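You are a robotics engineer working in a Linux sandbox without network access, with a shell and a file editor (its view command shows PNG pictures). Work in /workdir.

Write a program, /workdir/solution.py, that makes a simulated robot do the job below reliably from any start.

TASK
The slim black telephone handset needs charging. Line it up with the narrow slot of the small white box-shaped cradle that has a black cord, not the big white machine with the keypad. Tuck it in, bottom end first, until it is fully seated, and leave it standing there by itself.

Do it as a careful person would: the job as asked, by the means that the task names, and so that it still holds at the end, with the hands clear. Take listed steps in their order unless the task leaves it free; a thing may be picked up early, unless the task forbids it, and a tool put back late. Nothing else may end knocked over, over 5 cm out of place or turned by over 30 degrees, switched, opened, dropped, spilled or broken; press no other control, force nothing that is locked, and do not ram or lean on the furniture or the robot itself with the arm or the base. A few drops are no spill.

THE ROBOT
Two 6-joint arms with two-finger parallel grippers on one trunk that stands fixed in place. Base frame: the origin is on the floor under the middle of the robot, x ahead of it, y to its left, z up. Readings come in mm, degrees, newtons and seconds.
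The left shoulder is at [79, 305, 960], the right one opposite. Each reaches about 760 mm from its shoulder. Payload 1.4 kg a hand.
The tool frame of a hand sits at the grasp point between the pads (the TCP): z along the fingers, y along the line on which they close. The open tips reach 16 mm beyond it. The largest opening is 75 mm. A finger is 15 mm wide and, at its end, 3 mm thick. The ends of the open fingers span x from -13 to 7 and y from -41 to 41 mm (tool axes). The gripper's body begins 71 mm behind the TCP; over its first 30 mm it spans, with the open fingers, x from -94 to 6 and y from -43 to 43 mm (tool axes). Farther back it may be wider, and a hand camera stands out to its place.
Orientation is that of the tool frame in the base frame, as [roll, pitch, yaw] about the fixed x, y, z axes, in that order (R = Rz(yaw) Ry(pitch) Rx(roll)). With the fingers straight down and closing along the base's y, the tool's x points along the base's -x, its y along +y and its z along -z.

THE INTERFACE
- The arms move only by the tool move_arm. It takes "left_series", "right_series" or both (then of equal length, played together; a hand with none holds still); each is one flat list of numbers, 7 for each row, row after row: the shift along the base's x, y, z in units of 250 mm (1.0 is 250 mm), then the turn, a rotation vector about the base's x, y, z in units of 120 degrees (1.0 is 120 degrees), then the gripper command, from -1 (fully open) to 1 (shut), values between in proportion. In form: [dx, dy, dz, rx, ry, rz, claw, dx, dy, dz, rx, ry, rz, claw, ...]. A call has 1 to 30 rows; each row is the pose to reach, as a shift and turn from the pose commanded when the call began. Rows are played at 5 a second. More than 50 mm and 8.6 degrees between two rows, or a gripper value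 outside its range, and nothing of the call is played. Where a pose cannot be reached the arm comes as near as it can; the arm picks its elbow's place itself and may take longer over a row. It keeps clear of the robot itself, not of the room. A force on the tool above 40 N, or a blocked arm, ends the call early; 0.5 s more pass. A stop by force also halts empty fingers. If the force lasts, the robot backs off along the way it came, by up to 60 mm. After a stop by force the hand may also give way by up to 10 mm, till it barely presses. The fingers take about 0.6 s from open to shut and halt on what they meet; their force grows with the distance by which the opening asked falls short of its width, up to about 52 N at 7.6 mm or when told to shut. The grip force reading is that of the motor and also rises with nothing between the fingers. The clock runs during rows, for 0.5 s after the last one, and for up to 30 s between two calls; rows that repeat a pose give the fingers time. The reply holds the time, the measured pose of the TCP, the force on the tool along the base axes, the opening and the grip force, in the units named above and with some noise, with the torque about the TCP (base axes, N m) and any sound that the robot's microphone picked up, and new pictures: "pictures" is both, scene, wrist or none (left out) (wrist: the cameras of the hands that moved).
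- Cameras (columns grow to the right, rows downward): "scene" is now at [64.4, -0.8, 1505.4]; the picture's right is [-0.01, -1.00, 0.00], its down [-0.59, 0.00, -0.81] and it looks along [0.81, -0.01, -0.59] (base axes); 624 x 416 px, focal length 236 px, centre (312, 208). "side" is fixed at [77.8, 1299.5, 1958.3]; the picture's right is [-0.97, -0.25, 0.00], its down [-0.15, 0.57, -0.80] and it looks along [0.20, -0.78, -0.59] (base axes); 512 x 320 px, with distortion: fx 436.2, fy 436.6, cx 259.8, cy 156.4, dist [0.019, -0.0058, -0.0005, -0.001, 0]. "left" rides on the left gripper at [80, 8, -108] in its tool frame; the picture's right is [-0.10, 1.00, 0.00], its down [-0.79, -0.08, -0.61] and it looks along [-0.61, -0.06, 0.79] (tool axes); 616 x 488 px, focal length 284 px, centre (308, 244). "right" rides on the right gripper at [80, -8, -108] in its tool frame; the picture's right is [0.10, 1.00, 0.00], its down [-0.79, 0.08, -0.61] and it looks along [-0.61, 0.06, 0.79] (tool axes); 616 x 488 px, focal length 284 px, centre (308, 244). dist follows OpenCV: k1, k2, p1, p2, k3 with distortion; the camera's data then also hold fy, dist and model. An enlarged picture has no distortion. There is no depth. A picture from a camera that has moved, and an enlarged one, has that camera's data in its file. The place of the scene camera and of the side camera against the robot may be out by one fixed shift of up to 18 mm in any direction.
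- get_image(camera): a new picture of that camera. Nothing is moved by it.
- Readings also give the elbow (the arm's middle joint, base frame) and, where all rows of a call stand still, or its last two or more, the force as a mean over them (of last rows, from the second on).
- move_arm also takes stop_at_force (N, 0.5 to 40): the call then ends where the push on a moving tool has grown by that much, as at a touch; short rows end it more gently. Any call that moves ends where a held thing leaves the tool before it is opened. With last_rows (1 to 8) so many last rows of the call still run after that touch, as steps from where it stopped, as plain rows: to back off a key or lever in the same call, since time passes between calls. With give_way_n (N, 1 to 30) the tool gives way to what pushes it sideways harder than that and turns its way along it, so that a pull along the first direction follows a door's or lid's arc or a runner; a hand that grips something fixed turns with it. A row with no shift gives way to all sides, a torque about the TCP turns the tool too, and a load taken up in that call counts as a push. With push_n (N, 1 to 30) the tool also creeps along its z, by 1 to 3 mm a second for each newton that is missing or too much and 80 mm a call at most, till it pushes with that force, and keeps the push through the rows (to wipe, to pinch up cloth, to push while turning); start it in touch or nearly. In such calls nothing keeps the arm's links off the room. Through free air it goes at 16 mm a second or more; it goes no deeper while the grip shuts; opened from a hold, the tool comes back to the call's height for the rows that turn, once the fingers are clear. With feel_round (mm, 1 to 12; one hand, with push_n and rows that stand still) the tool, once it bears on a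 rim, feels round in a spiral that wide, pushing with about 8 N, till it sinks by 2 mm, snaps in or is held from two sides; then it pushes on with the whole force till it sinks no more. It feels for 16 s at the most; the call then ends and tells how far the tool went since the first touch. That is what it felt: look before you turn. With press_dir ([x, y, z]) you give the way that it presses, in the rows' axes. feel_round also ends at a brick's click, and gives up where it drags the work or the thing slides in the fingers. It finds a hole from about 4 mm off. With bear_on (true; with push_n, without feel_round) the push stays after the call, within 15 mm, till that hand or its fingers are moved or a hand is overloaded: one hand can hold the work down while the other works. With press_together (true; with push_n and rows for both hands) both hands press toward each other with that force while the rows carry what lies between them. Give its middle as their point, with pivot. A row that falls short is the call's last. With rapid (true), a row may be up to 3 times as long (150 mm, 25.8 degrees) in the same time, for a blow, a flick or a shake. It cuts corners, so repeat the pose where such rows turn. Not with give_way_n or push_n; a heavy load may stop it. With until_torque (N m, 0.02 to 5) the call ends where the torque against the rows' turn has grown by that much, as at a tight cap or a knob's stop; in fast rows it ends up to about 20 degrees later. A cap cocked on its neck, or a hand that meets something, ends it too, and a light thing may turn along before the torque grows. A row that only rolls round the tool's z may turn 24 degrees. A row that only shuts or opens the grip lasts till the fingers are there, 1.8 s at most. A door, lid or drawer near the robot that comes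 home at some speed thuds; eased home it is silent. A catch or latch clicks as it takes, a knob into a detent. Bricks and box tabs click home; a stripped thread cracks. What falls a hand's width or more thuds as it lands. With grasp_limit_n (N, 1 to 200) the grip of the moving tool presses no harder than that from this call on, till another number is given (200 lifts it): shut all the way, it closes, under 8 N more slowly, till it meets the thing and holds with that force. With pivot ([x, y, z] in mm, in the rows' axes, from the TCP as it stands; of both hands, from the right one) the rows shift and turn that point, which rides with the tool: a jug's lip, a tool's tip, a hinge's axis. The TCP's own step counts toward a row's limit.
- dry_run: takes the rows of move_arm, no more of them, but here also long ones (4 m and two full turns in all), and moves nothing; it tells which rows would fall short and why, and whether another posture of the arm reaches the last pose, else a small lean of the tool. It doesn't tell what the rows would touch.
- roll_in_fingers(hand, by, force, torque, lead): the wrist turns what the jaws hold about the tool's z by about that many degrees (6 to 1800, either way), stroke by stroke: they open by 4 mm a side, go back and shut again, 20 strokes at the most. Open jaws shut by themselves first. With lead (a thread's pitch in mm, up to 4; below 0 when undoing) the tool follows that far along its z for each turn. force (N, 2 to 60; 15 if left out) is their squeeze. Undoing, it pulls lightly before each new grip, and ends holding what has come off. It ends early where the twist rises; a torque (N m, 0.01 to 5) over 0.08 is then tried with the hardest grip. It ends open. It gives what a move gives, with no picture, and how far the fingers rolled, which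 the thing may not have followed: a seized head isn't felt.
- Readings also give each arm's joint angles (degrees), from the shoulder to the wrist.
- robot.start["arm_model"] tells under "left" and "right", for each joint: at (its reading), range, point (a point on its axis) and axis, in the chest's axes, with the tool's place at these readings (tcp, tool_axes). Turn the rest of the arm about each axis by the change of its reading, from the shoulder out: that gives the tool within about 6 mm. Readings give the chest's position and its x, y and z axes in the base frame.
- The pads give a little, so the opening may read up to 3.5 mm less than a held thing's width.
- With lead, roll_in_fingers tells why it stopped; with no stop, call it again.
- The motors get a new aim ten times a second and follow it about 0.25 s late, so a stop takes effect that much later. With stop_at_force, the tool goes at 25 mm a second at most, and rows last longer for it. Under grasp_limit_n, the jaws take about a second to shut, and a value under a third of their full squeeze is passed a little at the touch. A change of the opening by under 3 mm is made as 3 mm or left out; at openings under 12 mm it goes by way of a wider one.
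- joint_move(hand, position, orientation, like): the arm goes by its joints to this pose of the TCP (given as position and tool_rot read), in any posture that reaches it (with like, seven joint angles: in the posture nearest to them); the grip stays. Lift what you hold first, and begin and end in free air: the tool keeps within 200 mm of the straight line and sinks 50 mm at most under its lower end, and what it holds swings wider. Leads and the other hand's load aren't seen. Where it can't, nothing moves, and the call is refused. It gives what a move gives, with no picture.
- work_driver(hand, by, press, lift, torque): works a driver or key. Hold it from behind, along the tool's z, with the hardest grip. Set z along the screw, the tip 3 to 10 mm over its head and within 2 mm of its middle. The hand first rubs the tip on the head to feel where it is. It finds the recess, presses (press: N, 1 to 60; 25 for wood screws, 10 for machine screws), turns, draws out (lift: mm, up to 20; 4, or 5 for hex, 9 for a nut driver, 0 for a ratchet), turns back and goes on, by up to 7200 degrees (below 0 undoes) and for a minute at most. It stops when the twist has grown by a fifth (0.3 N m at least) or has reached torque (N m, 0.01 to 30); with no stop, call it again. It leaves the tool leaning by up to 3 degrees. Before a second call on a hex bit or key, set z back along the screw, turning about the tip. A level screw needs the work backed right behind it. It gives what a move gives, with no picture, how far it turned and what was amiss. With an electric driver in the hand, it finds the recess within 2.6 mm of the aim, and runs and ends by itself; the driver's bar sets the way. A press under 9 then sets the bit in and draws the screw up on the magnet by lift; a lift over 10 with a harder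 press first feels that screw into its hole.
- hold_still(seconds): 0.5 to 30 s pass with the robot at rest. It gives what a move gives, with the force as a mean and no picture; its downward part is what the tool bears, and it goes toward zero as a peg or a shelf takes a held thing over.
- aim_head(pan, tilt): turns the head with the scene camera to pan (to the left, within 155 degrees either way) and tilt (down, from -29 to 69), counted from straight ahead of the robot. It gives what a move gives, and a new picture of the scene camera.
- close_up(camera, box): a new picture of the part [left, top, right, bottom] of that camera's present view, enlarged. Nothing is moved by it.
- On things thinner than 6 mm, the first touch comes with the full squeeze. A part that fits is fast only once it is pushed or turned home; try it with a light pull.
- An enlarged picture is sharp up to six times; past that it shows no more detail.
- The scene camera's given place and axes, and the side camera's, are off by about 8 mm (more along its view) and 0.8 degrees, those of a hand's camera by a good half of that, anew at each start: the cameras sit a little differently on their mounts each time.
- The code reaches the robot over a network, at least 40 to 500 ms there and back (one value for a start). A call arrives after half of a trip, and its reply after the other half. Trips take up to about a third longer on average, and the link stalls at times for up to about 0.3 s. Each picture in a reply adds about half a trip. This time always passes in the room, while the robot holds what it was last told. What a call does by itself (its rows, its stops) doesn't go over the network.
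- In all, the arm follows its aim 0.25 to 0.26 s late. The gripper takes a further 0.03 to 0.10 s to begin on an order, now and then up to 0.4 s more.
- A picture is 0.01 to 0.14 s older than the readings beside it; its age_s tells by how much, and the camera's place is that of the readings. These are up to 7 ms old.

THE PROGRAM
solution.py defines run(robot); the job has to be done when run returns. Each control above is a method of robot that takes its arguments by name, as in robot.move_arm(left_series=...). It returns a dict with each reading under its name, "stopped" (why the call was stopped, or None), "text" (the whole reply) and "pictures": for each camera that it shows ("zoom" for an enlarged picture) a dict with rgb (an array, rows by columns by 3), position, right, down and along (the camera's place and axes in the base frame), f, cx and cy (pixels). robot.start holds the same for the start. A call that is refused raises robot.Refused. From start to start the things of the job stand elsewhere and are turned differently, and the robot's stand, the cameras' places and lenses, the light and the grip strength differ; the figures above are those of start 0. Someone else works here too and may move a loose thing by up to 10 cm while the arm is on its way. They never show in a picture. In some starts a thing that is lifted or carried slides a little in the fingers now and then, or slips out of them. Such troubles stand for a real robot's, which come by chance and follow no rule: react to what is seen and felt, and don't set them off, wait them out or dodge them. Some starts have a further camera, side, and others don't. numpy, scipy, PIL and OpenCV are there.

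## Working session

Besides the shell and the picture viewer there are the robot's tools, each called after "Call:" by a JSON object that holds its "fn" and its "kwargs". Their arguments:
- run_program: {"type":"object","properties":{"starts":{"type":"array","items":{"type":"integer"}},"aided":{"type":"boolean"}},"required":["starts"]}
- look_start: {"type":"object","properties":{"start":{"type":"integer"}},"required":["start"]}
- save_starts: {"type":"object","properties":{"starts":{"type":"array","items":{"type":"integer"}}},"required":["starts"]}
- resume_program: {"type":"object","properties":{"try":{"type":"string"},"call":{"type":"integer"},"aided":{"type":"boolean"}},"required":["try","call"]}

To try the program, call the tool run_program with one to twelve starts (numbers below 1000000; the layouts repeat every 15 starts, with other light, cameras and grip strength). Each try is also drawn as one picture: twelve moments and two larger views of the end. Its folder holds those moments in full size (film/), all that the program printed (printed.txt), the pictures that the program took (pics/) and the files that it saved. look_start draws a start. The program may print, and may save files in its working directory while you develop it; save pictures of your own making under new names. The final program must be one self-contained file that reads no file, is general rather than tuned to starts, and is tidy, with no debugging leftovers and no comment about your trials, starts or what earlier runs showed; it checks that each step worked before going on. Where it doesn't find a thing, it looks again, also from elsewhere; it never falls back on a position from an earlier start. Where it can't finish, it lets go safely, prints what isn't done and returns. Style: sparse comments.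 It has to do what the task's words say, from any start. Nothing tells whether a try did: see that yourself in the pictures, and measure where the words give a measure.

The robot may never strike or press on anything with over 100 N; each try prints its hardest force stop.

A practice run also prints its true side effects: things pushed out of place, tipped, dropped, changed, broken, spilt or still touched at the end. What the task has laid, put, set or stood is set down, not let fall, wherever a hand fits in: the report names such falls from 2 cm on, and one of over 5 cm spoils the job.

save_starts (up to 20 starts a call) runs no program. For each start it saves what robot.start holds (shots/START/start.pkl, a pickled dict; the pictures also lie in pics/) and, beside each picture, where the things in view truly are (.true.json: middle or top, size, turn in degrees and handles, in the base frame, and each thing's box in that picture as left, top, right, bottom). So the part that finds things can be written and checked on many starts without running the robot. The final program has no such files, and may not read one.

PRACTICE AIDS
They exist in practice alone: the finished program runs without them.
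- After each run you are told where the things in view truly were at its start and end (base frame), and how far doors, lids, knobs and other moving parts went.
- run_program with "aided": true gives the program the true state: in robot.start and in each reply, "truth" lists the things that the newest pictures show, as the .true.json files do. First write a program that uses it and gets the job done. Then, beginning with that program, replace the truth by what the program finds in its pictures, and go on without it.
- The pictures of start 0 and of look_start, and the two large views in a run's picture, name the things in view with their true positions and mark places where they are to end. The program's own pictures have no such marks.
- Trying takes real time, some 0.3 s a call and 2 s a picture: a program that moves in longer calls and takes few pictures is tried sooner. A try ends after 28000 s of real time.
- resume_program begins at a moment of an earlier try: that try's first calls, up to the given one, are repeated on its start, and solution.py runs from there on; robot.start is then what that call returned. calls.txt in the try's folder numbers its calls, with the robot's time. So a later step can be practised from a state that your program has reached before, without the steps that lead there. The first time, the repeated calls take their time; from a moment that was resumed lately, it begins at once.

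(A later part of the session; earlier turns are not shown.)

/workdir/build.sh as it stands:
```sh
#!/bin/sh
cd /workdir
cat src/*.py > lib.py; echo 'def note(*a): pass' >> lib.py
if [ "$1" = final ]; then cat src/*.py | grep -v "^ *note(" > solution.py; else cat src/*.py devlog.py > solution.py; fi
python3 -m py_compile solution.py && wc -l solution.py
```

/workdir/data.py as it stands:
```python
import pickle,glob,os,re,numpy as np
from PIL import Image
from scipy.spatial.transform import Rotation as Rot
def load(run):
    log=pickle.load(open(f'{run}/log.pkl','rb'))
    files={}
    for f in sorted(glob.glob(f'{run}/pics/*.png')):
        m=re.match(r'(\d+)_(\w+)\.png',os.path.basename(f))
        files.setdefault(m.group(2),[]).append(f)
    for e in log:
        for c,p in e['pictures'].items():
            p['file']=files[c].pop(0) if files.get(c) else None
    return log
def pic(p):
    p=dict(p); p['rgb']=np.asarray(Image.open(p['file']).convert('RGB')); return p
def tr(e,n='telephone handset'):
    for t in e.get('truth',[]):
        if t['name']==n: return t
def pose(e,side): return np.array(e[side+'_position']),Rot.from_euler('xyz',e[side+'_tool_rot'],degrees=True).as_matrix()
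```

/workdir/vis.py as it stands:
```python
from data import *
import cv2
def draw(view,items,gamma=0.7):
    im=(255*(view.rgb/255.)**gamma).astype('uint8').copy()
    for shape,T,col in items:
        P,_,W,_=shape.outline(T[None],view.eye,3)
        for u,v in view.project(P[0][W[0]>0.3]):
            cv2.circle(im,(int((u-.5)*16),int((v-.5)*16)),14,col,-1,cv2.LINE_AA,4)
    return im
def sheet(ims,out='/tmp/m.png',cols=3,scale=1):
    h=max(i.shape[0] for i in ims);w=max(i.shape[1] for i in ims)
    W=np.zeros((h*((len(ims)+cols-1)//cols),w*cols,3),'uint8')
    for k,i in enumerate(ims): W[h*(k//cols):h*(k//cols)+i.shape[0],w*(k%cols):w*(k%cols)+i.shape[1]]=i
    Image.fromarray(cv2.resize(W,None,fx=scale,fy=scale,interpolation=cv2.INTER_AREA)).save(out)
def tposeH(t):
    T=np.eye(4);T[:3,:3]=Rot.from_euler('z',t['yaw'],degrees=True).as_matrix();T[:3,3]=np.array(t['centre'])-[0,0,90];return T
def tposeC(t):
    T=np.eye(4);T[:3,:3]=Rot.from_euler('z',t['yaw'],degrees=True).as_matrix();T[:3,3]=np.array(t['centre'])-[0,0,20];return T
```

```bash
cd /workdir && cat src/c_vision.py src/e_space.py
```

```text
def smooth(image, sigma):
    return cv2.GaussianBlur(image, (0, 0), sigma)


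def black(rgb):
    return np.clip((75 - rgb.max(-1)) / 35, 0, 1)


def white(rgb):
    low, high = rgb.min(-1), rgb.max(-1)
    return np.clip((low - 35) / 25, 0, 1) * np.clip((low / (high + 1) - 0.35) / 0.15, 0, 1)


class View:
    """A picture with its camera, and its edges at any scale."""

    def __init__(self, picture):
        axes = np.array([picture[k] for k in ("right", "down", "along")], float).T
        self.T = pose(turn(rotvec(axes)), picture["position"])
        self.f, self.centre = picture["f"], np.array([picture["cx"], picture["cy"]])
        self.rgb = np.asarray(picture["rgb"], np.float32)
        self.size = np.array(self.rgb.shape[1::-1])
        self.fields = {}

    @property
    def eye(self):
        return self.T[:3, 3]

    def project(self, points):
        d = (points - self.eye) @ self.T[:3, :3]
        return self.centre + self.f * d[..., :2] / np.maximum(d[..., 2:], 1.0)

    def scale(self, point):
        return self.f / max((point - self.eye) @ self.T[:3, 2], 50.0)

    def inside(self, uv):
        return ((uv > 2) & (uv < self.size - 2)).all(-1)

    def sample(self, image, uv):
        flat = np.asarray(uv, np.float32).reshape(-1, 2) - 0.5
        grid = np.pad(flat, ((0, -len(flat) % 512), (0, 0))).reshape(-1, 512, 2)
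        values = cv2.remap(image, grid, None, cv2.INTER_LINEAR)
        return values.reshape((-1,) + image.shape[2:])[:len(flat)].reshape(uv.shape[:-1] + image.shape[2:])

    def edges(self, blur):
        """Signed brightness steps and the doubled direction of colour edges, faint and strong alike."""
        blur = 2 ** (round(3 * np.log2(max(blur, 0.8))) / 3)
        if blur not in self.fields:
            tone = np.log(smooth(self.rgb, 0.6) + 10)
            step = np.dstack(np.gradient(smooth(tone.mean(2), blur))[::-1]) * blur
            step /= smooth(np.linalg.norm(step, axis=2), 2 * blur)[..., None] + 0.02
            fine = max(0.4 * blur, 0.5)
            gy, gx = np.gradient(smooth(tone, fine) * fine, axis=(0, 1))
            line = np.dstack([(gx * gx - gy * gy).mean(2), (2 * gx * gy).mean(2)])
            power = (gx * gx + gy * gy).mean(2) + 0.012 ** 2
            line /= np.sqrt(power * smooth(power, 3 * fine))[..., None]
            self.fields[blur] = np.dstack([step, smooth(line, 0.7 * blur)]).astype(np.float32)
        return self.fields[blur]

    def agreement(self, uv, normals, shade, blur):
        """How well the picture's edges at uv run across the normals."""
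        nx, ny = np.moveaxis(unit(normals @ self.T[:3, :2]).astype(np.float32), -1, 0)
        gx, gy, c, s = np.moveaxis(self.sample(self.edges(blur), uv), -1, 0)
        step = -shade * (gx * nx + gy * ny) - np.abs(shade * (gx * ny - gy * nx))
        match = 0.35 * np.maximum(step, -0.2) + c * (nx * nx - ny * ny) + s * (2 * nx * ny)
        return np.where(shade > 0, np.minimum(match, step), match)

    def uncovered(self, blockers):
        mask = np.ones(self.rgb.shape[:2], np.float32)
        for shape, T, margin in blockers:
            for corners in apply(T, shape.corners(margin)):
                if ((corners - self.eye) @ self.T[:3, 2]).min() > 5:
                    cv2.fillConvexPoly(mask, cv2.convexHull(self.project(corners).astype(np.int32)), 0)
        return mask


class Shape:
    """Rounded boxes, each with centre, size, radius and shade (-1: darker than its surround)."""

    def __init__(self, *boxes, colour=None):
        self.boxes = [(np.array(c, float), np.array(s) / 2 - r, r, shade) for c, s, r, shade in boxes]
        self.colour = colour
        corners = self.corners().reshape(-1, 3)
        self.middle = (corners.min(0) + corners.max(0)) / 2
        self.radius = np.linalg.norm(corners - self.middle, axis=1).max()
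        self.coarse = np.ptp(corners, axis=0).min() / 10

    def corners(self, margin=0.0):
        signs = np.array(list(itertools.product((-1, 1), repeat=3)))
        return np.array([centre + signs * (half + radius + margin) for centre, half, radius, _ in self.boxes])

    def outline(self, T, eye, spacing):
        """Silhouette points for each of the poses T, with outward normals, lengths as seen and shades."""
        local_eye = ((eye - T[:, :3, 3])[:, None] @ T[:, :3, :3])[:, 0]
        parts = []
        for (centre, half, radius, shade), k, side in itertools.product(self.boxes, range(3), (1, -1)):
            if not half[k]:
                continue
            across, count = [(k + 1) % 3, (k + 2) % 3], int(np.ceil(2 * half[k] / spacing))
            corner = 0
            for _ in range(3):
                v = (local_eye - centre)[:, across] - corner
                length = np.maximum(np.linalg.norm(v, axis=1, keepdims=True), radius + 1)
                n = unit(radius * v + side * np.sqrt(length ** 2 - radius ** 2) * v[:, ::-1] * [-1, 1])
                corner = np.sign(n) * half[across]
            part = np.zeros((len(T), count, 8), np.float32)
            part[..., across], part[..., np.add(across, 3)] = (corner + radius * n)[:, None], n[:, None]
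            part[..., k] = ((np.arange(count) + 0.5) / count * 2 - 1) * half[k]
            part[..., :3] += centre
            sight = unit(local_eye - centre)
            weight = np.sqrt(50 * (1 - sight[:, k] ** 2) * (2 * half[k] + radius)) / count
            if not half.all():
                flat = np.argmin(half)
                weight *= np.clip(6 * sight[:, flat] * np.sign(centre[flat]) - 0.5, 0, 1)
            part[..., 6], part[..., 7] = weight[:, None], shade
            parts.append(part)
        parts = np.concatenate(parts, 1)
        normals = parts[..., 3:6] @ T[:, :3, :3].transpose(0, 2, 1)
        return apply(T, parts[..., :3]), normals, parts[..., 6], parts[..., 7]

    def hides(self, T, eye, points, margin):
        """Which of the points lie behind this thing."""
        R = T[:3, :3]
        origin, rays = (eye - T[:3, 3]) @ R, (points - eye) @ R + 1e-9
        hidden = np.zeros(points.shape[:-1], bool)
        for centre, half, radius, _ in self.boxes:
            reach = half + radius + margin
            a, b = (centre - reach - origin) / rays, (centre + reach - origin) / rays
            near, far = np.minimum(a, b).max(-1), np.maximum(a, b).min(-1)
            hidden |= (near < far) & (near < 1) & (far > 0) & (reach.min() > 0)
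        return hidden

    def seen(self, view, T, blockers, spacing):
        points = self.outline(T[None], view.eye, spacing)[0][0]
        visible = view.inside(view.project(points))
        for other, place, margin in [(self, T, -0.3 * self.boxes[0][2] - 0.5), *blockers]:
            visible &= ~other.hides(place, view.eye, points, margin)
        return visible

    def match(self, view, T, blur, spacing):
        """Agreement and weight of each outline point for the poses T; blur and spacing in mm."""
        points, normals, weight, shade = self.outline(T, view.eye, spacing)
        scale = view.scale(at(T[0], self.middle))
        return view.agreement(view.project(points), normals, shade, blur * scale), weight

    def support(self, view, T, blockers=()):
        """The share of the outline that lies on edges of the picture; low if little of it is in sight."""
        match, weight = self.match(view, T[None], 0.8, 3)
        weight = weight[0] * self.seen(view, T, blockers, 3)
        found = np.clip(ndimage.uniform_filter1d(match[0], 3) / 0.5, 0, 1)
        return float(found @ weight / max(weight.sum(), 150))

    def tint(self, view, T, blockers=()):
        """The share of the thing that has the right colour."""
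        points, normals, weight, _ = self.outline(T[None], view.eye, 3)
        weight = weight[0] * self.seen(view, T, blockers, 3)
        rgb = view.sample(view.rgb, view.project(points - 3 * normals)[0])
        return float(self.colour(rgb) @ weight / (weight.sum() + 1))

    def trust(self, view, T, blockers=()):
        return self.support(view, T, blockers) * min(self.tint(view, T, blockers) / 0.35, 1)

    def scan(self, view, stances, cells, blockers):
        """The best of the stances within each cell of the counter, as (score, pose)."""
        steps = np.arange(-CELL / 2, CELL / 2 + 1, 5)
        spots = np.array(list(itertools.product(steps, steps, [0])))
        layers = np.dstack([view.uncovered(blockers), self.colour(view.rgb)])
        for cell in cells:
            T = shifted(stances, cell)
            middle = at(T[0], self.middle)
            if not view.inside(view.project(middle)):
                continue
            points, normals, weight, shade = self.outline(T, view.eye, 10)
            shift = (view.project(middle + spots) - view.project(middle))[:, None, None]
            match = view.agreement(view.project(points) + shift, normals, shade, self.coarse * view.scale(middle))
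            free, colour = np.moveaxis(view.sample(layers, view.project(points - 5 * normals) + shift), -1, 0)
            weight = weight * free
            length = np.maximum(weight.sum(-1), 150)
            tint = np.minimum((colour * weight).sum(-1) / length / 0.65, 1)
            score = (np.minimum(match, 1) * weight).sum(-1) / np.sqrt(length) * tint ** 2
            i, k = np.unravel_index(np.argmax(score), score.shape)
            yield score[i, k], shifted(T[k], spots[i])

    def fit(self, views, starts, spread, blurs, blockers=(), pivot=None, first=1000):
        """The pose near one of the starts whose outline lies best on the edges of all views.

        spread: about how far it may shift along and across the line of sight (mm), lean and turn (degrees).
        """
        rng, results = np.random.default_rng(0), []
        depth, shift, lean, yaw = spread
        for start in starts:
            centre = at(start, self.middle if pivot is None else pivot)
            sight = np.r_[unit(centre - views[0].eye), 0, 0, 0]
            scale = np.diag([shift] * 3 + [lean, lean, yaw]) + (depth - shift) * np.outer(sight, sight)
            best, cloud = np.zeros(6), rng.normal(size=(first, 6))
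            for blur in blurs:
                spacing = float(np.clip(4 * blur, 3.5, 8))
                masks = [self.seen(v, nudged(start, best @ scale, centre), blockers, spacing) for v in views]
                for _ in range(5):
                    cloud = np.clip(np.r_[best[None], cloud], -3, 3)
                    T = nudged(start, cloud @ scale, centre)
                    score = -2.0 * (cloud ** 2).sum(1)
                    for view, mask in zip(views, masks):
                        match, weight = self.match(view, T, blur, spacing)
                        usual = np.percentile((match * weight) @ mask / (weight @ mask + 1), 95)
                        score += ((match - 0.8 * usual) * weight) @ mask
                    elite = cloud[np.argsort(-score)[:24]]
                    best = elite[0]
                    cloud = best + rng.normal(size=(180, 24)) @ (elite - best) * 0.235
            results.append(nudged(start, elite[:8].mean(0) @ scale, centre))
        return max(results, key=lambda T: sum(self.support(view, T, blockers) + 0.3 * self.tint(view, T, blockers)
                                              for view in views))


HANDSET = Shape(((0, 0, 80), (48.5, 26.5, 157), 6.5, -1), ((15, 4.5, 170), (7, 7, 20), 2.5, -1),
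                ((0, -13.2, 118), (37.5, 0, 36.5), 0, 1), colour=black)
CRADLE = Shape(((0, 0, 5.5), (80, 68, 11), 4, 0),
               *[((s * 34.5, 0, 25.5), (11, 68, 29), 4, 0) for s in (1, -1)],
               *[((0, s * 26.5, 25.5), (58, 15, 29), 4, 0) for s in (1, -1)], colour=white)
CRADLE_HULL = Shape(((0, 0, 20), (80, 68, 40), 4, 0), ((0, 0, 39), (60, 40, 0), 0, 0), colour=white)
PALM = Shape(((-44, 0, -86), (100, 86, 30), 0, 0), ((-44, 0, -140), (64, 64, 80), 0, 0))
HAND = Shape(((-8, 0, -4), (34, 50, 40), 0, 0), ((-30, 0, -46), (78, 60, 50), 0, 0), ((-44, 0, -86), (100, 90, 36), 0, 0),
             ((-44, 0, -140), (70, 70, 80), 0, 0), ((45, 0, -112), (100, 34, 30), 0, 0))
STANDING, CRADLE_TURNS = yawed(np.arange(0, 360, 20)), yawed(np.arange(0, 180, 15))
SPINE = np.outer((10, 45, 80, 115, 150), UP)
CRADLE_TOP = np.mgrid[-40:41:3, -34:35:3, RIM:RIM + 1].reshape(3, -1).T


def relief(a, b, level, blockers):
    """Points on the counter and on what stands there, from the parallax between two views."""
    along = unit((b.eye - a.eye) * (1, 1, 0))
    v, u = np.mgrid[-380:380:2.0, -580:580:2.0]
    grid = (600, 130, level) + u[..., None] * along + v[..., None] * np.cross(UP, along)
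    layers = [view.sample(np.dstack([16 * np.sqrt(smooth(view.rgb, 0.6)), view.uncovered(blockers)]), view.project(grid))
              for view in (a, b)]
    inside = ndimage.minimum_filter(a.inside(a.project(grid)) & b.inside(b.project(grid)), 9)
    seen = inside & (np.minimum(layers[0][..., 3], layers[1][..., 3]) > 0.99)
    first, second = (layer[..., :3].astype(np.uint8) for layer in layers)
    greys = [np.where(seen, image[..., 1], 110) for image in (first, second)]
    flow = cv2.DISOpticalFlow_create(cv2.DISOPTICAL_FLOW_PRESET_MEDIUM).calc(*greys, None)
    rows, columns = 8 * np.argwhere(seen[::8, ::8]).T
    marks = np.c_[columns, rows].astype(np.float32)
    warp = cv2.findHomography(marks + flow[rows, columns], marks, cv2.RANSAC, 0.4)[0]
    if warp is None:
        raise Setback("the counter can't be made out")
    matcher = cv2.StereoSGBM_create(-16, 32, 5, P1=600, P2=3000, disp12MaxDiff=1, uniquenessRatio=8,
                                    speckleWindowSize=150, speckleRange=1, mode=cv2.STEREO_SGBM_MODE_HH)
    second = cv2.warpPerspective(second, warp, seen.shape[::-1])
    second[~seen] = first[~seen]
    parallax = ndimage.median_filter(matcher.compute(first, second) / 8 * seen, 7)
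    share = parallax / (norm(b.eye - a.eye) + parallax)
    # A glossy thing may show no parallax, but its hue gives it away.
    hue = unit(smooth(first, 2))
    foreign = seen & (share > -0.02) & (norm(hue - np.median(hue[seen], axis=0), axis=2) > 0.12)
    points = grid + np.where(foreign, np.maximum(share, 0.06), share)[..., None] * (a.eye - grid)
    return points[seen & ndimage.minimum_filter(inside, 15)] + (COUNTER - level) * UP


class Space:
    """The free space over the counter, in cubes of 10 mm."""

    def __init__(self, points):
        self.corner = np.array([150, -550, COUNTER - 15])
        count = np.histogramdd((points - self.corner) / 10, [range(81), range(126), range(36)])[0]
        solid = count[..., ::-1].cumsum(2)[..., ::-1] >= 6
        solid[..., :4] = solid[..., 4:5]
        self.distance = 10 * ndimage.distance_transform_edt(~solid)
        bare = ndimage.uniform_filter(1.0 * (count[..., :3].sum(2) > 10), 5) > 0.6
        self.room = np.minimum(10 * ndimage.distance_transform_edt(bare), self.distance[..., 0])

    def clearance(self, balls):
        """How far the balls (x, y, z, radius) keep from all that stands on the counter."""
        cubes = np.moveaxis((balls[..., :3] - self.corner) / 10 - 0.5, -1, 0)
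        return (ndimage.map_coordinates(self.distance, cubes, order=1, mode="nearest") - balls[..., 3]).min(-1)

    def places(self, handset):
        """Poses of the standing handset, on its present spot and wherever the counter has room for it."""
        spots = self.corner + 10 * np.insert(3 * np.argwhere(self.room[::3, ::3] > 50), 2, 1, axis=1) + 5
        return shifted(yawed(np.arange(0, 360, 15))[:, None], np.r_[spots, handset[None, :3, 3]]).reshape(-1, 4, 4)


def side_grip(side, dip, headroom):
    """A hold on the standing handset, as near to its middle as the camera under the hand allows."""
    R = pointing(side, dip)
    return pose(R, np.clip(headroom - (R @ LENS)[2], 90, 135) * UP)


GRIPS = np.array([side_grip(*choice) for choice in itertools.product((0, 90, 180, 270), range(-6, 31, 6), (38, 65))])
# Cost of each grip: a hold by the faces and near the middle is the most secure.
HANDLING = 15 + 10 * abs(GRIPS[:, 0, 1]) + 0.4 * (GRIPS[:, 2, 3] - 90) + 5 * GRIPS[:, 2, 2]
SKEWS = np.array([0, -10, 10])             # degrees by which the shutting jaws may turn the handset


class Planner:
    """Chooses arm and grip, and a place to put the handset first if no one grip serves well from here to the cradle."""

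    def __init__(self, arms, space):
        self.arms, self.space = arms, space

    def tightness(self, places):
        """A cost for each arm, place and grip that grows as the degrees or millimetres to spare run out."""
        tools = (places[:, None] @ GRIPS).reshape(-1, 4, 4)
        _, distinct, index = np.unique(tools.round(2), axis=0, return_index=True, return_inverse=True)
        tools = tools[distinct]
        probes = [tools, backed(tools, -20), backed(tools, 25), shifted(tools, (LIFT + 10) * UP)]
        spare = np.full((2, len(tools)), 30.0)
        for row, arm in zip(spare, self.arms):
            for probe in probes:
                row[row > 0] = np.minimum(row[row > 0], 1.5 * arm.room(probe[row > 0]))
            for back in (0, 30, 60, 100, 140):
                balls = arm.skeleton(before(tools[row > 0], back))
                row[row > 0] = np.minimum(row[row > 0], self.space.clearance(balls))
        return np.where(spare > 0, (30 - spare) ** 2 / 18, np.inf)[:, index].reshape(2, len(places), len(GRIPS))

    def plan(self, handset, cradle):
        """The arm's index, the grip, its skew, where the handset goes next, and whether that is the cradle."""
        places = shifted(cradle, FLOOR * UP) @ yawed(np.array([0, 180]))
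        skewed = self.tightness(handset @ yawed(SKEWS)) + HANDLING + 0.6 * abs(SKEWS)[:, None]
        take, there = skewed.min(1, keepdims=True), self.tightness(places)
        if (take + there).min() > 35:
            halfway = self.space.places(handset)
            places, there = np.r_[places, halfway], np.concatenate([there, self.tightness(halfway)], 1)
        direct, (shift, twist) = np.arange(len(places)) < 2, offsets(handset, places)
        remaining = np.where(direct, 0, np.inf)
        for _ in range(2):
            onward = HANDLING + (there + remaining[:, None]).min(1, keepdims=True)
            remaining = np.minimum(remaining, (there + onward).min((0, 2)))
        cost = take + there + (remaining + ~direct * (0.02 * norm(shift, axis=1) + 0.02 * norm(twist, axis=1)))[:, None]
        if np.isinf(cost.min()):
            raise Setback("no arm can take the handset to the cradle")
        arm, place, grip = np.unravel_index(np.argmin(cost), cost.shape)
        note('plan', arm, places[place], GRIPS[grip, 2, 3], (handset @ GRIPS)[grip, :3, 2], SKEWS[skewed[arm, :, grip].argmin()], take[arm, 0, grip] - HANDLING[grip], there[arm, place, grip], remaining[place], cost.min())
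        return arm, GRIPS[grip], SKEWS[skewed[arm, :, grip].argmin()], places[place], direct[place]
```

```bash
cd /workdir && ./build.sh && cat devlog.py && cat rep.py | head -80 && ls runs | tail -15
```

```text
1088 solution.py

import pickle as _pk, traceback as _tb, time as _tm
_LOG=[]; _NOTES=[]
def note(*a):
    _NOTES.append((len(_LOG)-1,)+tuple(x.copy() if isinstance(x,np.ndarray) else x for x in a))
class _Spy:
    def __init__(s,robot):
        s._r=robot; s.Refused=robot.Refused; s.start=robot.start; s._note('start',{},robot.start)
    def _note(s,name,kw,r):
        e={k:v for k,v in r.items() if k!='pictures'}
        e['call']=name; e['kw']=kw
        e['pictures']={c:{k:v for k,v in p.items() if k!='rgb'} for c,p in r.get('pictures',{}).items()}
        _LOG.append(e)
    def __getattr__(s,name):
        f=getattr(s._r,name)
        def g(**kw):
            r=f(**kw); s._note(name,kw,r); return r
        return g
_run=run
def run(robot):
    del _LOG[:],_NOTES[:]
    spy=_Spy(robot)
    try: _run(spy)
    finally:
        _pk.dump(_LOG,open('log.pkl','wb')); _pk.dump(_NOTES,open('notes.pkl','wb'))
import sys
from vis import *
from lib import *
import lib
from data import pose as dpose
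np.set_printoptions(suppress=True,precision=1,linewidth=200)
def fmt(x):
    if isinstance(x,np.ndarray) and x.shape==(4,4):
        R=x[:3,:3]; y=heading(R[:,0]); w=rotvec(R@yawed(-y)[:3,:3])
        return '<%.1f %.1f %.1f y%.0f t%.1f,%.1f>'%(*x[:3,3],y,w[0],w[1])
    if isinstance(x,(float,np.floating)): return '%.2f'%x
    if isinstance(x,(list,tuple)): return '['+' '.join(fmt(v) for v in x)+']'
    return str(x)
def truth(L,i):
    h=c=None
    for e in L[i::-1]:
        h=h or tr(e); c=c or tr(e,'phone cradle')
        if h and c: return h,c
    return h,c
def report(run,moves=False,a=0,b=9999,skip=()):
    skip=('relief',) if moves else ('move','relief','cradle_view')
    L=load(run); N=pickle.load(open(run+'/notes.pkl','rb'))
    for i,e in enumerate(L):
        if not a<=i<=b: continue
        if moves and e['call']=='move_arm':
            k=[k for k in e['kw'] if 'series' in k][0]; side=k.split('_')[0]; r=np.reshape(e['kw'][k],(-1,7))
            print(f"  {i} t{e['clock']:.0f} {side[0]} d{r[-1,:3]*250} w{r[-1,3:6]*120} n{len(r)} -> {np.array(e[side+'_position'])} g{e[side+'_grip_width']} {e['stopped'] or ''}")
        for n in N:
            if n[0]==i and n[1] not in skip:
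                h,c=truth(L,i); s=''
                if h and n[1] in('survey','refit','hold'): s=f" TRUE H{h['centre']} y{h['yaw']}"+(f" C{c['centre']} y{c['yaw']}" if n[1]=='survey' else '')
                if h and n[1]=='measure':
                    rel=at(inv(tposeC(c)),np.array(h['centre'])); s=f" TRUE t{h['tilt']} y{h['yaw']-c['yaw']} err{at(n[2],[0,0,90])-rel}"
                print(i,' '.join(fmt(x) for x in n[1:]),s)
    print('end clock',[e['clock'] for e in L if 'clock' in e][-1])
def pics(run,idx,cols=4,scale=.75):
    L=load(run); ims=[]
    for i in idx:
        for p in L[i]['pictures'].values():
            im=(255*(pic(p)['rgb']/255.)**.7).astype('uint8').copy(); cv2.putText(im,str(i),(5,25),0,.9,(255,255,0),2); ims.append(im)
    sheet(ims,cols=cols,scale=scale)
def overlay(run,idx,cols=4,scale=1,crop=None):
    L=load(run); N=pickle.load(open(run+'/notes.pkl','rb')); ims=[]
    for i in idx:
        p=list(L[i]['pictures'].values())[0]; v=View(pic(p)); items=[]
        for n in N:
            if n[0]==i:
                if n[1] in('refit','hold'): items.append((HANDSET,n[2]))
                if n[1]=='locate': items.append((HANDSET if n[3] else CRADLE,n[4]))
                if n[1]=='cradle_view': items.append((CRADLE,n[3]))
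        im=(255*(v.rgb/255.)**.65).astype('uint8').copy()
        for S,T in items:
            P,_,W,_=S.outline(T[None],v.eye,3)
            for u,w in v.project(P[0][S.seen(v,T,(),3)&(W[0]>.3)]): cv2.circle(im,(int((u-.5)*16),int((w-.5)*16)),14,(0,255,0),-1,cv2.LINE_AA,4)
        if crop: im=im[crop[1]:crop[3],crop[0]:crop[2]].copy()
        cv2.putText(im,str(i),(5,25),0,.9,(255,255,0),2); ims.append(im)
    sheet(ims,cols=cols,scale=scale)
if __name__=='__main__':
    A=sys.argv; report(A[1],len(A)>2 and A[2]=='m',*map(int,A[3:5]))
017_start208
017_start45
017_start56
017_start67
017_start71
018_start103
018_start202
018_start203
018_start35
018_start45
018_start51
018_start52
018_start56
018_start67
018_start71
```

Call:
{"fn": "run_program", "kwargs": {"starts": [56,71,206,67,52,202,108,45], "aided": true}}

```text
start 56: the program ran to its end; ended at 204 s after 108 calls; force stops 0; side effects: none; picture: runs/019_start56/film.png
truly, at the start (base frame, mm): telephone handset middle [593.0, 154.0, 1005.0], turned 135.0 degrees; phone cradle slot top [550.0, -110.0, 926.0], turned 90.0 degrees; phone cradle middle [550.0, -110.0, 935.0], turned 0.0 degrees; amber tumbler middle [385.0, 280.0, 965.0], turned -2.0 degrees; tissue box middle [480.0, 500.0, 1005.0], turned -88.0 degrees; phone cradle cord middle [655.0, -184.0, 839.0]; trail mix pouch middle [480.0, 310.0, 1000.0], turned -35.0 degrees; phone cradle plug middle [650.0, -162.0, 800.0], turned 0.0 degrees; dog treat bag middle [630.0, -290.0, 615.0], turned -20.0 degrees; cork coaster middle [385.0, 780.0, 919.0], turned 9.0 degrees; recipe box lid middle [509.0, 740.0, 984.0], turned to -0.0 degrees (shut 0.0, open 105.0); recipe box middle [510.0, 740.0, 943.0], turned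 -90.0 degrees; candy dish cover middle [390.0, 100.0, 945.0], turned -2.0 degrees
truly, at the end (base frame, mm): telephone handset middle [554.0, -110.0, 1017.0], turned 179.0 degrees; phone cradle slot top [550.0, -110.0, 926.0], turned 90.0 degrees; trail mix pouch middle [480.0, 310.0, 1000.0], turned -35.0 degrees; amber tumbler middle [385.0, 280.0, 965.0], turned -2.0 degrees; tissue box middle [480.0, 500.0, 1005.0], turned -88.0 degrees; candy dish cover middle [390.0, 100.0, 945.0], turned -2.0 degrees; glasses case lid middle [650.0, 270.0, 952.0], turned to -0.0 degrees (shut 0.0, open 105.0); stud finder middle [690.0, 470.0, 1000.0], turned -60.0 degrees; glasses case middle [650.0, 270.0, 926.0], turned -80.0 degrees; phone cradle middle [550.0, -110.0, 935.0], turned 0.0 degrees
truly, parts that move: recipe box lid turns from 0 (shut) to 105 (open) degrees: -0 at the start, -0 to -0 on the way, -0 at the end; card index box lid turns from 0 (shut) to 105 (open) degrees: -0 at the start, -0 to -0 on the way, -0 at the end; glasses case lid turns from 0 (shut) to 105 (open) degrees: -0 at the start, -0 to -0 on the way, -0 at the end; blind vane turns from -15 (shut) to 60 (open) degrees: 0 at the start, 0 to 0 on the way, 0 at the end
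The handset stands in its cradle.

start 71: the program ran to its end; ended at 201 s after 110 calls; force stops 0; side effects: none; picture: runs/019_start71/film.png
truly, at the start (base frame, mm): telephone handset middle [593.0, 154.0, 1005.0], turned 135.0 degrees; phone cradle slot top [550.0, -110.0, 926.0], turned 90.0 degrees; phone cradle middle [550.0, -110.0, 935.0], turned 0.0 degrees; amber tumbler middle [385.0, 280.0, 965.0], turned -2.0 degrees; tissue box middle [480.0, 500.0, 1005.0], turned -88.0 degrees; phone cradle cord middle [655.0, -184.0, 839.0]; trail mix pouch middle [480.0, 310.0, 1000.0], turned -35.0 degrees; dog treat bag middle [630.0, -290.0, 615.0], turned -20.0 degrees; cork coaster middle [385.0, 780.0, 919.0], turned 9.0 degrees; recipe box lid middle [509.0, 740.0, 984.0], turned to -0.0 degrees (shut 0.0, open 105.0); recipe box middle [510.0, 740.0, 943.0], turned -90.0 degrees; candy dish cover middle [390.0, 100.0, 945.0], turned -2.0 degrees
truly, at the end (base frame, mm): telephone handset middle [554.0, -110.0, 1017.0], turned 179.0 degrees; phone cradle slot top [550.0, -110.0, 926.0], turned 90.0 degrees; trail mix pouch middle [480.0, 310.0, 1000.0], turned -35.0 degrees; amber tumbler middle [385.0, 280.0, 965.0], turned -2.0 degrees; tissue box middle [480.0, 500.0, 1005.0], turned -88.0 degrees; candy dish cover middle [390.0, 100.0, 945.0], turned -2.0 degrees; glasses case lid middle [650.0, 270.0, 952.0], turned to -0.0 degrees (shut 0.0, open 105.0); stud finder middle [690.0, 470.0, 1000.0], turned -60.0 degrees; glasses case middle [650.0, 270.0, 926.0], turned -80.0 degrees; phone cradle middle [550.0, -110.0, 935.0], turned 0.0 degrees
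truly, parts that move: recipe box lid turns from 0 (shut) to 105 (open) degrees: -0 at the start, -0 to -0 on the way, -0 at the end; card index box lid turns from 0 (shut) to 105 (open) degrees: -0 at the start, -0 to -0 on the way, -0 at the end; glasses case lid turns from 0 (shut) to 105 (open) degrees: -0 at the start, -0 to -0 on the way, -0 at the end; blind vane turns from -15 (shut) to 60 (open) degrees: 0 at the start, 0 to 0 on the way, 0 at the end
The handset stands in its cradle.

start 206: the program ran to its end; ended at 188 s after 109 calls; force stops 0; side effects: none; picture: runs/019_start206/film.png
truly, at the start (base frame, mm): telephone handset middle [593.0, 154.0, 1005.0], turned 135.0 degrees; phone cradle slot top [550.0, -110.0, 926.0], turned 90.0 degrees; phone cradle middle [550.0, -110.0, 935.0], turned 0.0 degrees; amber tumbler middle [385.0, 280.0, 965.0], turned -2.0 degrees; tissue box middle [480.0, 500.0, 1005.0], turned -88.0 degrees; phone cradle cord middle [655.0, -184.0, 839.0]; trail mix pouch middle [480.0, 310.0, 1000.0], turned -35.0 degrees; phone cradle plug middle [650.0, -162.0, 800.0], turned 0.0 degrees; dog treat bag middle [630.0, -290.0, 615.0], turned -20.0 degrees; cork coaster middle [385.0, 780.0, 919.0], turned 9.0 degrees; recipe box lid middle [509.0, 740.0, 984.0], turned to -0.0 degrees (shut 0.0, open 105.0); recipe box middle [510.0, 740.0, 943.0], turned -90.0 degrees; candy dish cover middle [390.0, 100.0, 945.0], turned -2.0 degrees
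truly, at the end (base frame, mm): telephone handset middle [554.0, -108.0, 1017.0], turned 180.0 degrees; phone cradle slot top [550.0, -110.0, 926.0], turned 90.0 degrees; trail mix pouch middle [480.0, 310.0, 1000.0], turned -35.0 degrees; amber tumbler middle [385.0, 280.0, 965.0], turned -2.0 degrees; tissue box middle [480.0, 500.0, 1005.0], turned -88.0 degrees; candy dish cover middle [390.0, 100.0, 945.0], turned -2.0 degrees; glasses case lid middle [650.0, 270.0, 952.0], turned to -0.0 degrees (shut 0.0, open 105.0); stud finder middle [690.0, 470.0, 1000.0], turned -60.0 degrees; glasses case middle [650.0, 270.0, 926.0], turned -80.0 degrees; phone cradle middle [550.0, -110.0, 935.0], turned 0.0 degrees
truly, parts that move: recipe box lid turns from 0 (shut) to 105 (open) degrees: -0 at the start, -0 to -0 on the way, -0 at the end; card index box lid turns from 0 (shut) to 105 (open) degrees: -0 at the start, -0 to -0 on the way, -0 at the end; glasses case lid turns from 0 (shut) to 105 (open) degrees: -0 at the start, -0 to -0 on the way, -0 at the end
The handset stands in its cradle.

start 67: the program ran to its end; ended at 147 s after 82 calls; force stops 0; side effects: none; picture: runs/019_start67/film.png
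truly, at the start (base frame, mm): telephone handset middle [534.0, 158.0, 1005.0], turned 81.0 degrees; phone cradle slot top [550.0, -110.0, 926.0], turned 90.0 degrees; amber tumbler middle [385.0, 280.0, 965.0], turned -2.0 degrees; phone cradle middle [550.0, -110.0, 935.0], turned 0.0 degrees; tissue box middle [480.0, 500.0, 1005.0], turned -88.0 degrees; trail mix pouch middle [480.0, 310.0, 1000.0], turned -35.0 degrees; phone cradle cord middle [655.0, -184.0, 839.0]; phone cradle plug middle [650.0, -162.0, 800.0], turned 0.0 degrees; dog treat bag middle [630.0, -290.0, 615.0], turned -20.0 degrees; cork coaster middle [385.0, 780.0, 919.0], turned 9.0 degrees; recipe box lid middle [509.0, 740.0, 984.0], turned to -0.0 degrees (shut 0.0, open 105.0); candy dish cover middle [390.0, 100.0, 945.0], turned -2.0 degrees; recipe box middle [510.0, 740.0, 943.0], turned -90.0 degrees
truly, at the end (base frame, mm): telephone handset middle [553.0, -110.0, 1017.0], turned 1.0 degrees; phone cradle slot top [550.0, -110.0, 926.0], turned 90.0 degrees; trail mix pouch middle [480.0, 310.0, 1000.0], turned -35.0 degrees; amber tumbler middle [385.0, 280.0, 965.0], turned -2.0 degrees; tissue box middle [480.0, 500.0, 1005.0], turned -88.0 degrees; candy dish cover middle [390.0, 100.0, 945.0], turned -2.0 degrees; glasses case lid middle [650.0, 270.0, 952.0], turned to -0.0 degrees (shut 0.0, open 105.0); stud finder middle [690.0, 470.0, 1000.0], turned -60.0 degrees; glasses case middle [650.0, 270.0, 926.0], turned -80.0 degrees; phone cradle middle [550.0, -110.0, 935.0], turned 0.0 degrees
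truly, parts that move: recipe box lid turns from 0 (shut) to 105 (open) degrees: -0 at the start, -0 to -0 on the way, -0 at the end; card index box lid turns from 0 (shut) to 105 (open) degrees: -0 at the start, -0 to -0 on the way, -0 at the end; glasses case lid turns from 0 (shut) to 105 (open) degrees: -0 at the start, -0 to -0 on the way, -0 at the end
The handset stands in its cradle.

start 52: the program ran to its end; ended at 119 s after 70 calls; force stops 0; side effects: none; picture: runs/019_start52/film.png
truly, at the start (base frame, mm): telephone handset middle [534.0, 158.0, 1005.0], turned 81.0 degrees; phone cradle slot top [550.0, -110.0, 926.0], turned 90.0 degrees; amber tumbler middle [385.0, 280.0, 965.0], turned -2.0 degrees; phone cradle middle [550.0, -110.0, 935.0], turned 0.0 degrees; tissue box middle [480.0, 500.0, 1005.0], turned -88.0 degrees; trail mix pouch middle [480.0, 310.0, 1000.0], turned -35.0 degrees; phone cradle cord middle [655.0, -184.0, 839.0]; phone cradle plug middle [650.0, -162.0, 800.0], turned 0.0 degrees; dog treat bag middle [630.0, -290.0, 615.0], turned -20.0 degrees; cork coaster middle [385.0, 780.0, 919.0], turned 9.0 degrees; recipe box lid middle [509.0, 740.0, 984.0], turned to -0.0 degrees (shut 0.0, open 105.0); candy dish cover middle [390.0, 100.0, 945.0], turned -2.0 degrees; recipe box middle [510.0, 740.0, 943.0], turned -90.0 degrees
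truly, at the end (base frame, mm): telephone handset middle [554.0, -110.0, 1017.0], turned 0.0 degrees; phone cradle slot top [550.0, -110.0, 926.0], turned 90.0 degrees; trail mix pouch middle [480.0, 310.0, 1000.0], turned -35.0 degrees; amber tumbler middle [385.0, 280.0, 965.0], turned -2.0 degrees; tissue box middle [480.0, 500.0, 1005.0], turned -88.0 degrees; candy dish cover middle [390.0, 100.0, 945.0], turned -2.0 degrees; glasses case lid middle [650.0, 270.0, 952.0], turned to -0.0 degrees (shut 0.0, open 105.0); stud finder middle [690.0, 470.0, 1000.0], turned -60.0 degrees; glasses case middle [650.0, 270.0, 926.0], turned -80.0 degrees; phone cradle middle [550.0, -110.0, 935.0], turned 0.0 degrees
truly, parts that move: recipe box lid turns from 0 (shut) to 105 (open) degrees: -0 at the start, -0 to -0 on the way, -0 at the end; card index box lid turns from 0 (shut) to 105 (open) degrees: -0 at the start, -0 to -0 on the way, -0 at the end; glasses case lid turns from 0 (shut) to 105 (open) degrees: -0 at the start, -0 to -0 on the way, -0 at the end
The handset stands in its cradle.

start 202: the program ran to its end; ended at 154 s after 69 calls; force stops 0; side effects: none; picture: runs/019_start202/film.png
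truly, at the start (base frame, mm): telephone handset middle [534.0, 158.0, 1005.0], turned 81.0 degrees; phone cradle slot top [550.0, -110.0, 926.0], turned 90.0 degrees; amber tumbler middle [385.0, 280.0, 965.0], turned -2.0 degrees; phone cradle middle [550.0, -110.0, 935.0], turned 0.0 degrees; tissue box middle [480.0, 500.0, 1005.0], turned -88.0 degrees; trail mix pouch middle [480.0, 310.0, 1000.0], turned -35.0 degrees; phone cradle cord middle [655.0, -184.0, 839.0]; phone cradle plug middle [650.0, -162.0, 800.0], turned 0.0 degrees; dog treat bag middle [630.0, -290.0, 615.0], turned -20.0 degrees; cork coaster middle [385.0, 780.0, 919.0], turned 9.0 degrees; recipe box lid middle [509.0, 740.0, 984.0], turned to -0.0 degrees (shut 0.0, open 105.0); candy dish cover middle [390.0, 100.0, 945.0], turned -2.0 degrees; recipe box middle [510.0, 740.0, 943.0], turned -90.0 degrees
truly, at the end (base frame, mm): telephone handset middle [554.0, -110.0, 1017.0], turned 0.0 degrees; phone cradle slot top [550.0, -110.0, 926.0], turned 90.0 degrees; trail mix pouch middle [480.0, 310.0, 1000.0], turned -35.0 degrees; amber tumbler middle [385.0, 280.0, 965.0], turned -2.0 degrees; tissue box middle [480.0, 500.0, 1005.0], turned -88.0 degrees; candy dish cover middle [390.0, 100.0, 945.0], turned -2.0 degrees; glasses case lid middle [650.0, 270.0, 952.0], turned to -0.0 degrees (shut 0.0, open 105.0); stud finder middle [690.0, 470.0, 1000.0], turned -60.0 degrees; glasses case middle [650.0, 270.0, 926.0], turned -80.0 degrees; phone cradle middle [550.0, -110.0, 935.0], turned 0.0 degrees
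truly, parts that move: recipe box lid turns from 0 (shut) to 105 (open) degrees: -0 at the start, -0 to -0 on the way, -0 at the end; card index box lid turns from 0 (shut) to 105 (open) degrees: -0 at the start, -0 to -0 on the way, -0 at the end; glasses case lid turns from 0 (shut) to 105 (open) degrees: -0 at the start, -0 to -0 on the way, -0 at the end; blind vane turns from -15 (shut) to 60 (open) degrees: 0 at the start, 0 to 0 on the way, 0 at the end
The handset stands in its cradle.

start 108: the program ran to its end; ended at 132 s after 71 calls; force stops 0; side effects: none; picture: runs/019_start108/film.png
truly, at the start (base frame, mm): telephone handset middle [635.0, -12.0, 1005.0], turned -104.0 degrees; phone cradle slot top [550.0, -210.0, 926.0], turned 90.0 degrees; tissue box middle [480.0, 400.0, 1005.0], turned -88.0 degrees; phone cradle middle [550.0, -210.0, 935.0], turned 0.0 degrees; cork coaster middle [385.0, 680.0, 919.0], turned 9.0 degrees; phone cradle cord middle [655.0, -284.0, 839.0]; recipe box lid middle [509.0, 640.0, 984.0], turned to -0.0 degrees (shut 0.0, open 105.0); amber tumbler middle [385.0, 180.0, 965.0], turned -2.0 degrees; recipe box middle [510.0, 640.0, 943.0], turned -90.0 degrees; trail mix pouch middle [480.0, 210.0, 1000.0], turned -35.0 degrees; dog treat bag middle [630.0, -390.0, 615.0], turned -20.0 degrees; candy dish cover middle [390.0, 0.0, 945.0], turned -2.0 degrees; card index box lid middle [660.0, 600.0, 1062.0], turned to -0.0 degrees (shut 0.0, open 105.0)
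truly, at the end (base frame, mm): telephone handset middle [554.0, -208.0, 1017.0], turned 180.0 degrees; phone cradle slot top [550.0, -210.0, 926.0], turned 90.0 degrees; tissue box middle [480.0, 400.0, 1005.0], turned -88.0 degrees; trail mix pouch middle [480.0, 210.0, 1000.0], turned -35.0 degrees; amber tumbler middle [385.0, 180.0, 965.0], turned -2.0 degrees; phone cradle middle [550.0, -210.0, 935.0], turned 0.0 degrees; recipe box lid middle [509.0, 640.0, 984.0], turned to -0.0 degrees (shut 0.0, open 105.0); stud finder middle [690.0, 370.0, 1000.0], turned -60.0 degrees; recipe box middle [510.0, 640.0, 943.0], turned -90.0 degrees; card index box lid middle [660.0, 600.0, 1062.0], turned to -0.0 degrees (shut 0.0, open 105.0); cork coaster middle [385.0, 680.0, 919.0], turned 9.0 degrees
truly, parts that move: recipe box lid turns from 0 (shut) to 105 (open) degrees: -0 at the start, -0 to -0 on the way, -0 at the end; card index box lid turns from 0 (shut) to 105 (open) degrees: -0 at the start, -0 to -0 on the way, -0 at the end; glasses case lid turns from 0 (shut) to 105 (open) degrees: -0 at the start, -0 to -0 on the way, -0 at the end
The handset stands in its cradle.

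start 45: the program ran to its end; ended at 338 s after 206 calls; force stops 0; side effects: none; picture: runs/019_start45/film.png
truly, at the start (base frame, mm): telephone handset middle [527.0, -73.0, 1005.0], turned -137.0 degrees; phone cradle slot top [600.0, -160.0, 926.0], turned 90.0 degrees; amber tumbler middle [435.0, 230.0, 965.0], turned -2.0 degrees; phone cradle middle [600.0, -160.0, 935.0], turned 0.0 degrees; tissue box middle [530.0, 450.0, 1005.0], turned -88.0 degrees; trail mix pouch middle [530.0, 260.0, 1000.0], turned -35.0 degrees; phone cradle cord middle [705.0, -234.0, 839.0]; phone cradle plug middle [700.0, -212.0, 800.0], turned 0.0 degrees; candy dish cover middle [440.0, 50.0, 945.0], turned -2.0 degrees; dog treat bag middle [680.0, -340.0, 615.0], turned -20.0 degrees; end cupboard left door middle [409.0, 390.0, 493.0], turned to 0.0 degrees (shut 0.0, open 100.0); recipe box middle [560.0, 690.0, 943.0], turned -90.0 degrees; recipe box lid middle [559.0, 690.0, 984.0], turned to -0.0 degrees (shut 0.0, open 105.0); glasses case middle [700.0, 220.0, 926.0], turned -80.0 degrees; glasses case lid middle [700.0, 220.0, 952.0], turned to -0.0 degrees (shut 0.0, open 105.0)
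truly, at the end (base frame, mm): telephone handset middle [602.0, -159.0, 1017.0], turned 179.0 degrees; phone cradle slot top [600.0, -160.0, 926.0], turned 90.0 degrees; trail mix pouch middle [530.0, 260.0, 1000.0], turned -35.0 degrees; amber tumbler middle [435.0, 230.0, 965.0], turned -2.0 degrees; tissue box middle [530.0, 450.0, 1005.0], turned -88.0 degrees; phone cradle middle [600.0, -160.0, 935.0], turned 0.0 degrees; candy dish cover middle [440.0, 50.0, 945.0], turned -2.0 degrees; recipe box lid middle [559.0, 690.0, 984.0], turned to -0.0 degrees (shut 0.0, open 105.0)
truly, parts that move: end cupboard left door turns from 0 (shut) to 100 (open) degrees: 0 at the start, 0 to 0 on the way, 0 at the end; recipe box lid turns from 0 (shut) to 105 (open) degrees: -0 at the start, -0 to -0 on the way, -0 at the end; glasses case lid turns from 0 (shut) to 105 (open) degrees: -0 at the start, -0 to -0 on the way, -0 at the end; card index box lid turns from 0 (shut) to 105 (open) degrees: -0 at the start, -0 to -0 on the way, -0 at the end; blind vane turns from -15 (shut) to 60 (open) degrees: 0 at the start, 0 to 0 on the way, 0 at the end
Setback: the fingers didn't get a proper hold.
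Setback: the fingers didn't get a proper hold.
Setback: the fingers didn't get a proper hold.
Setback: the fingers didn't get a proper hold.
The handset stands in its cradle.
```

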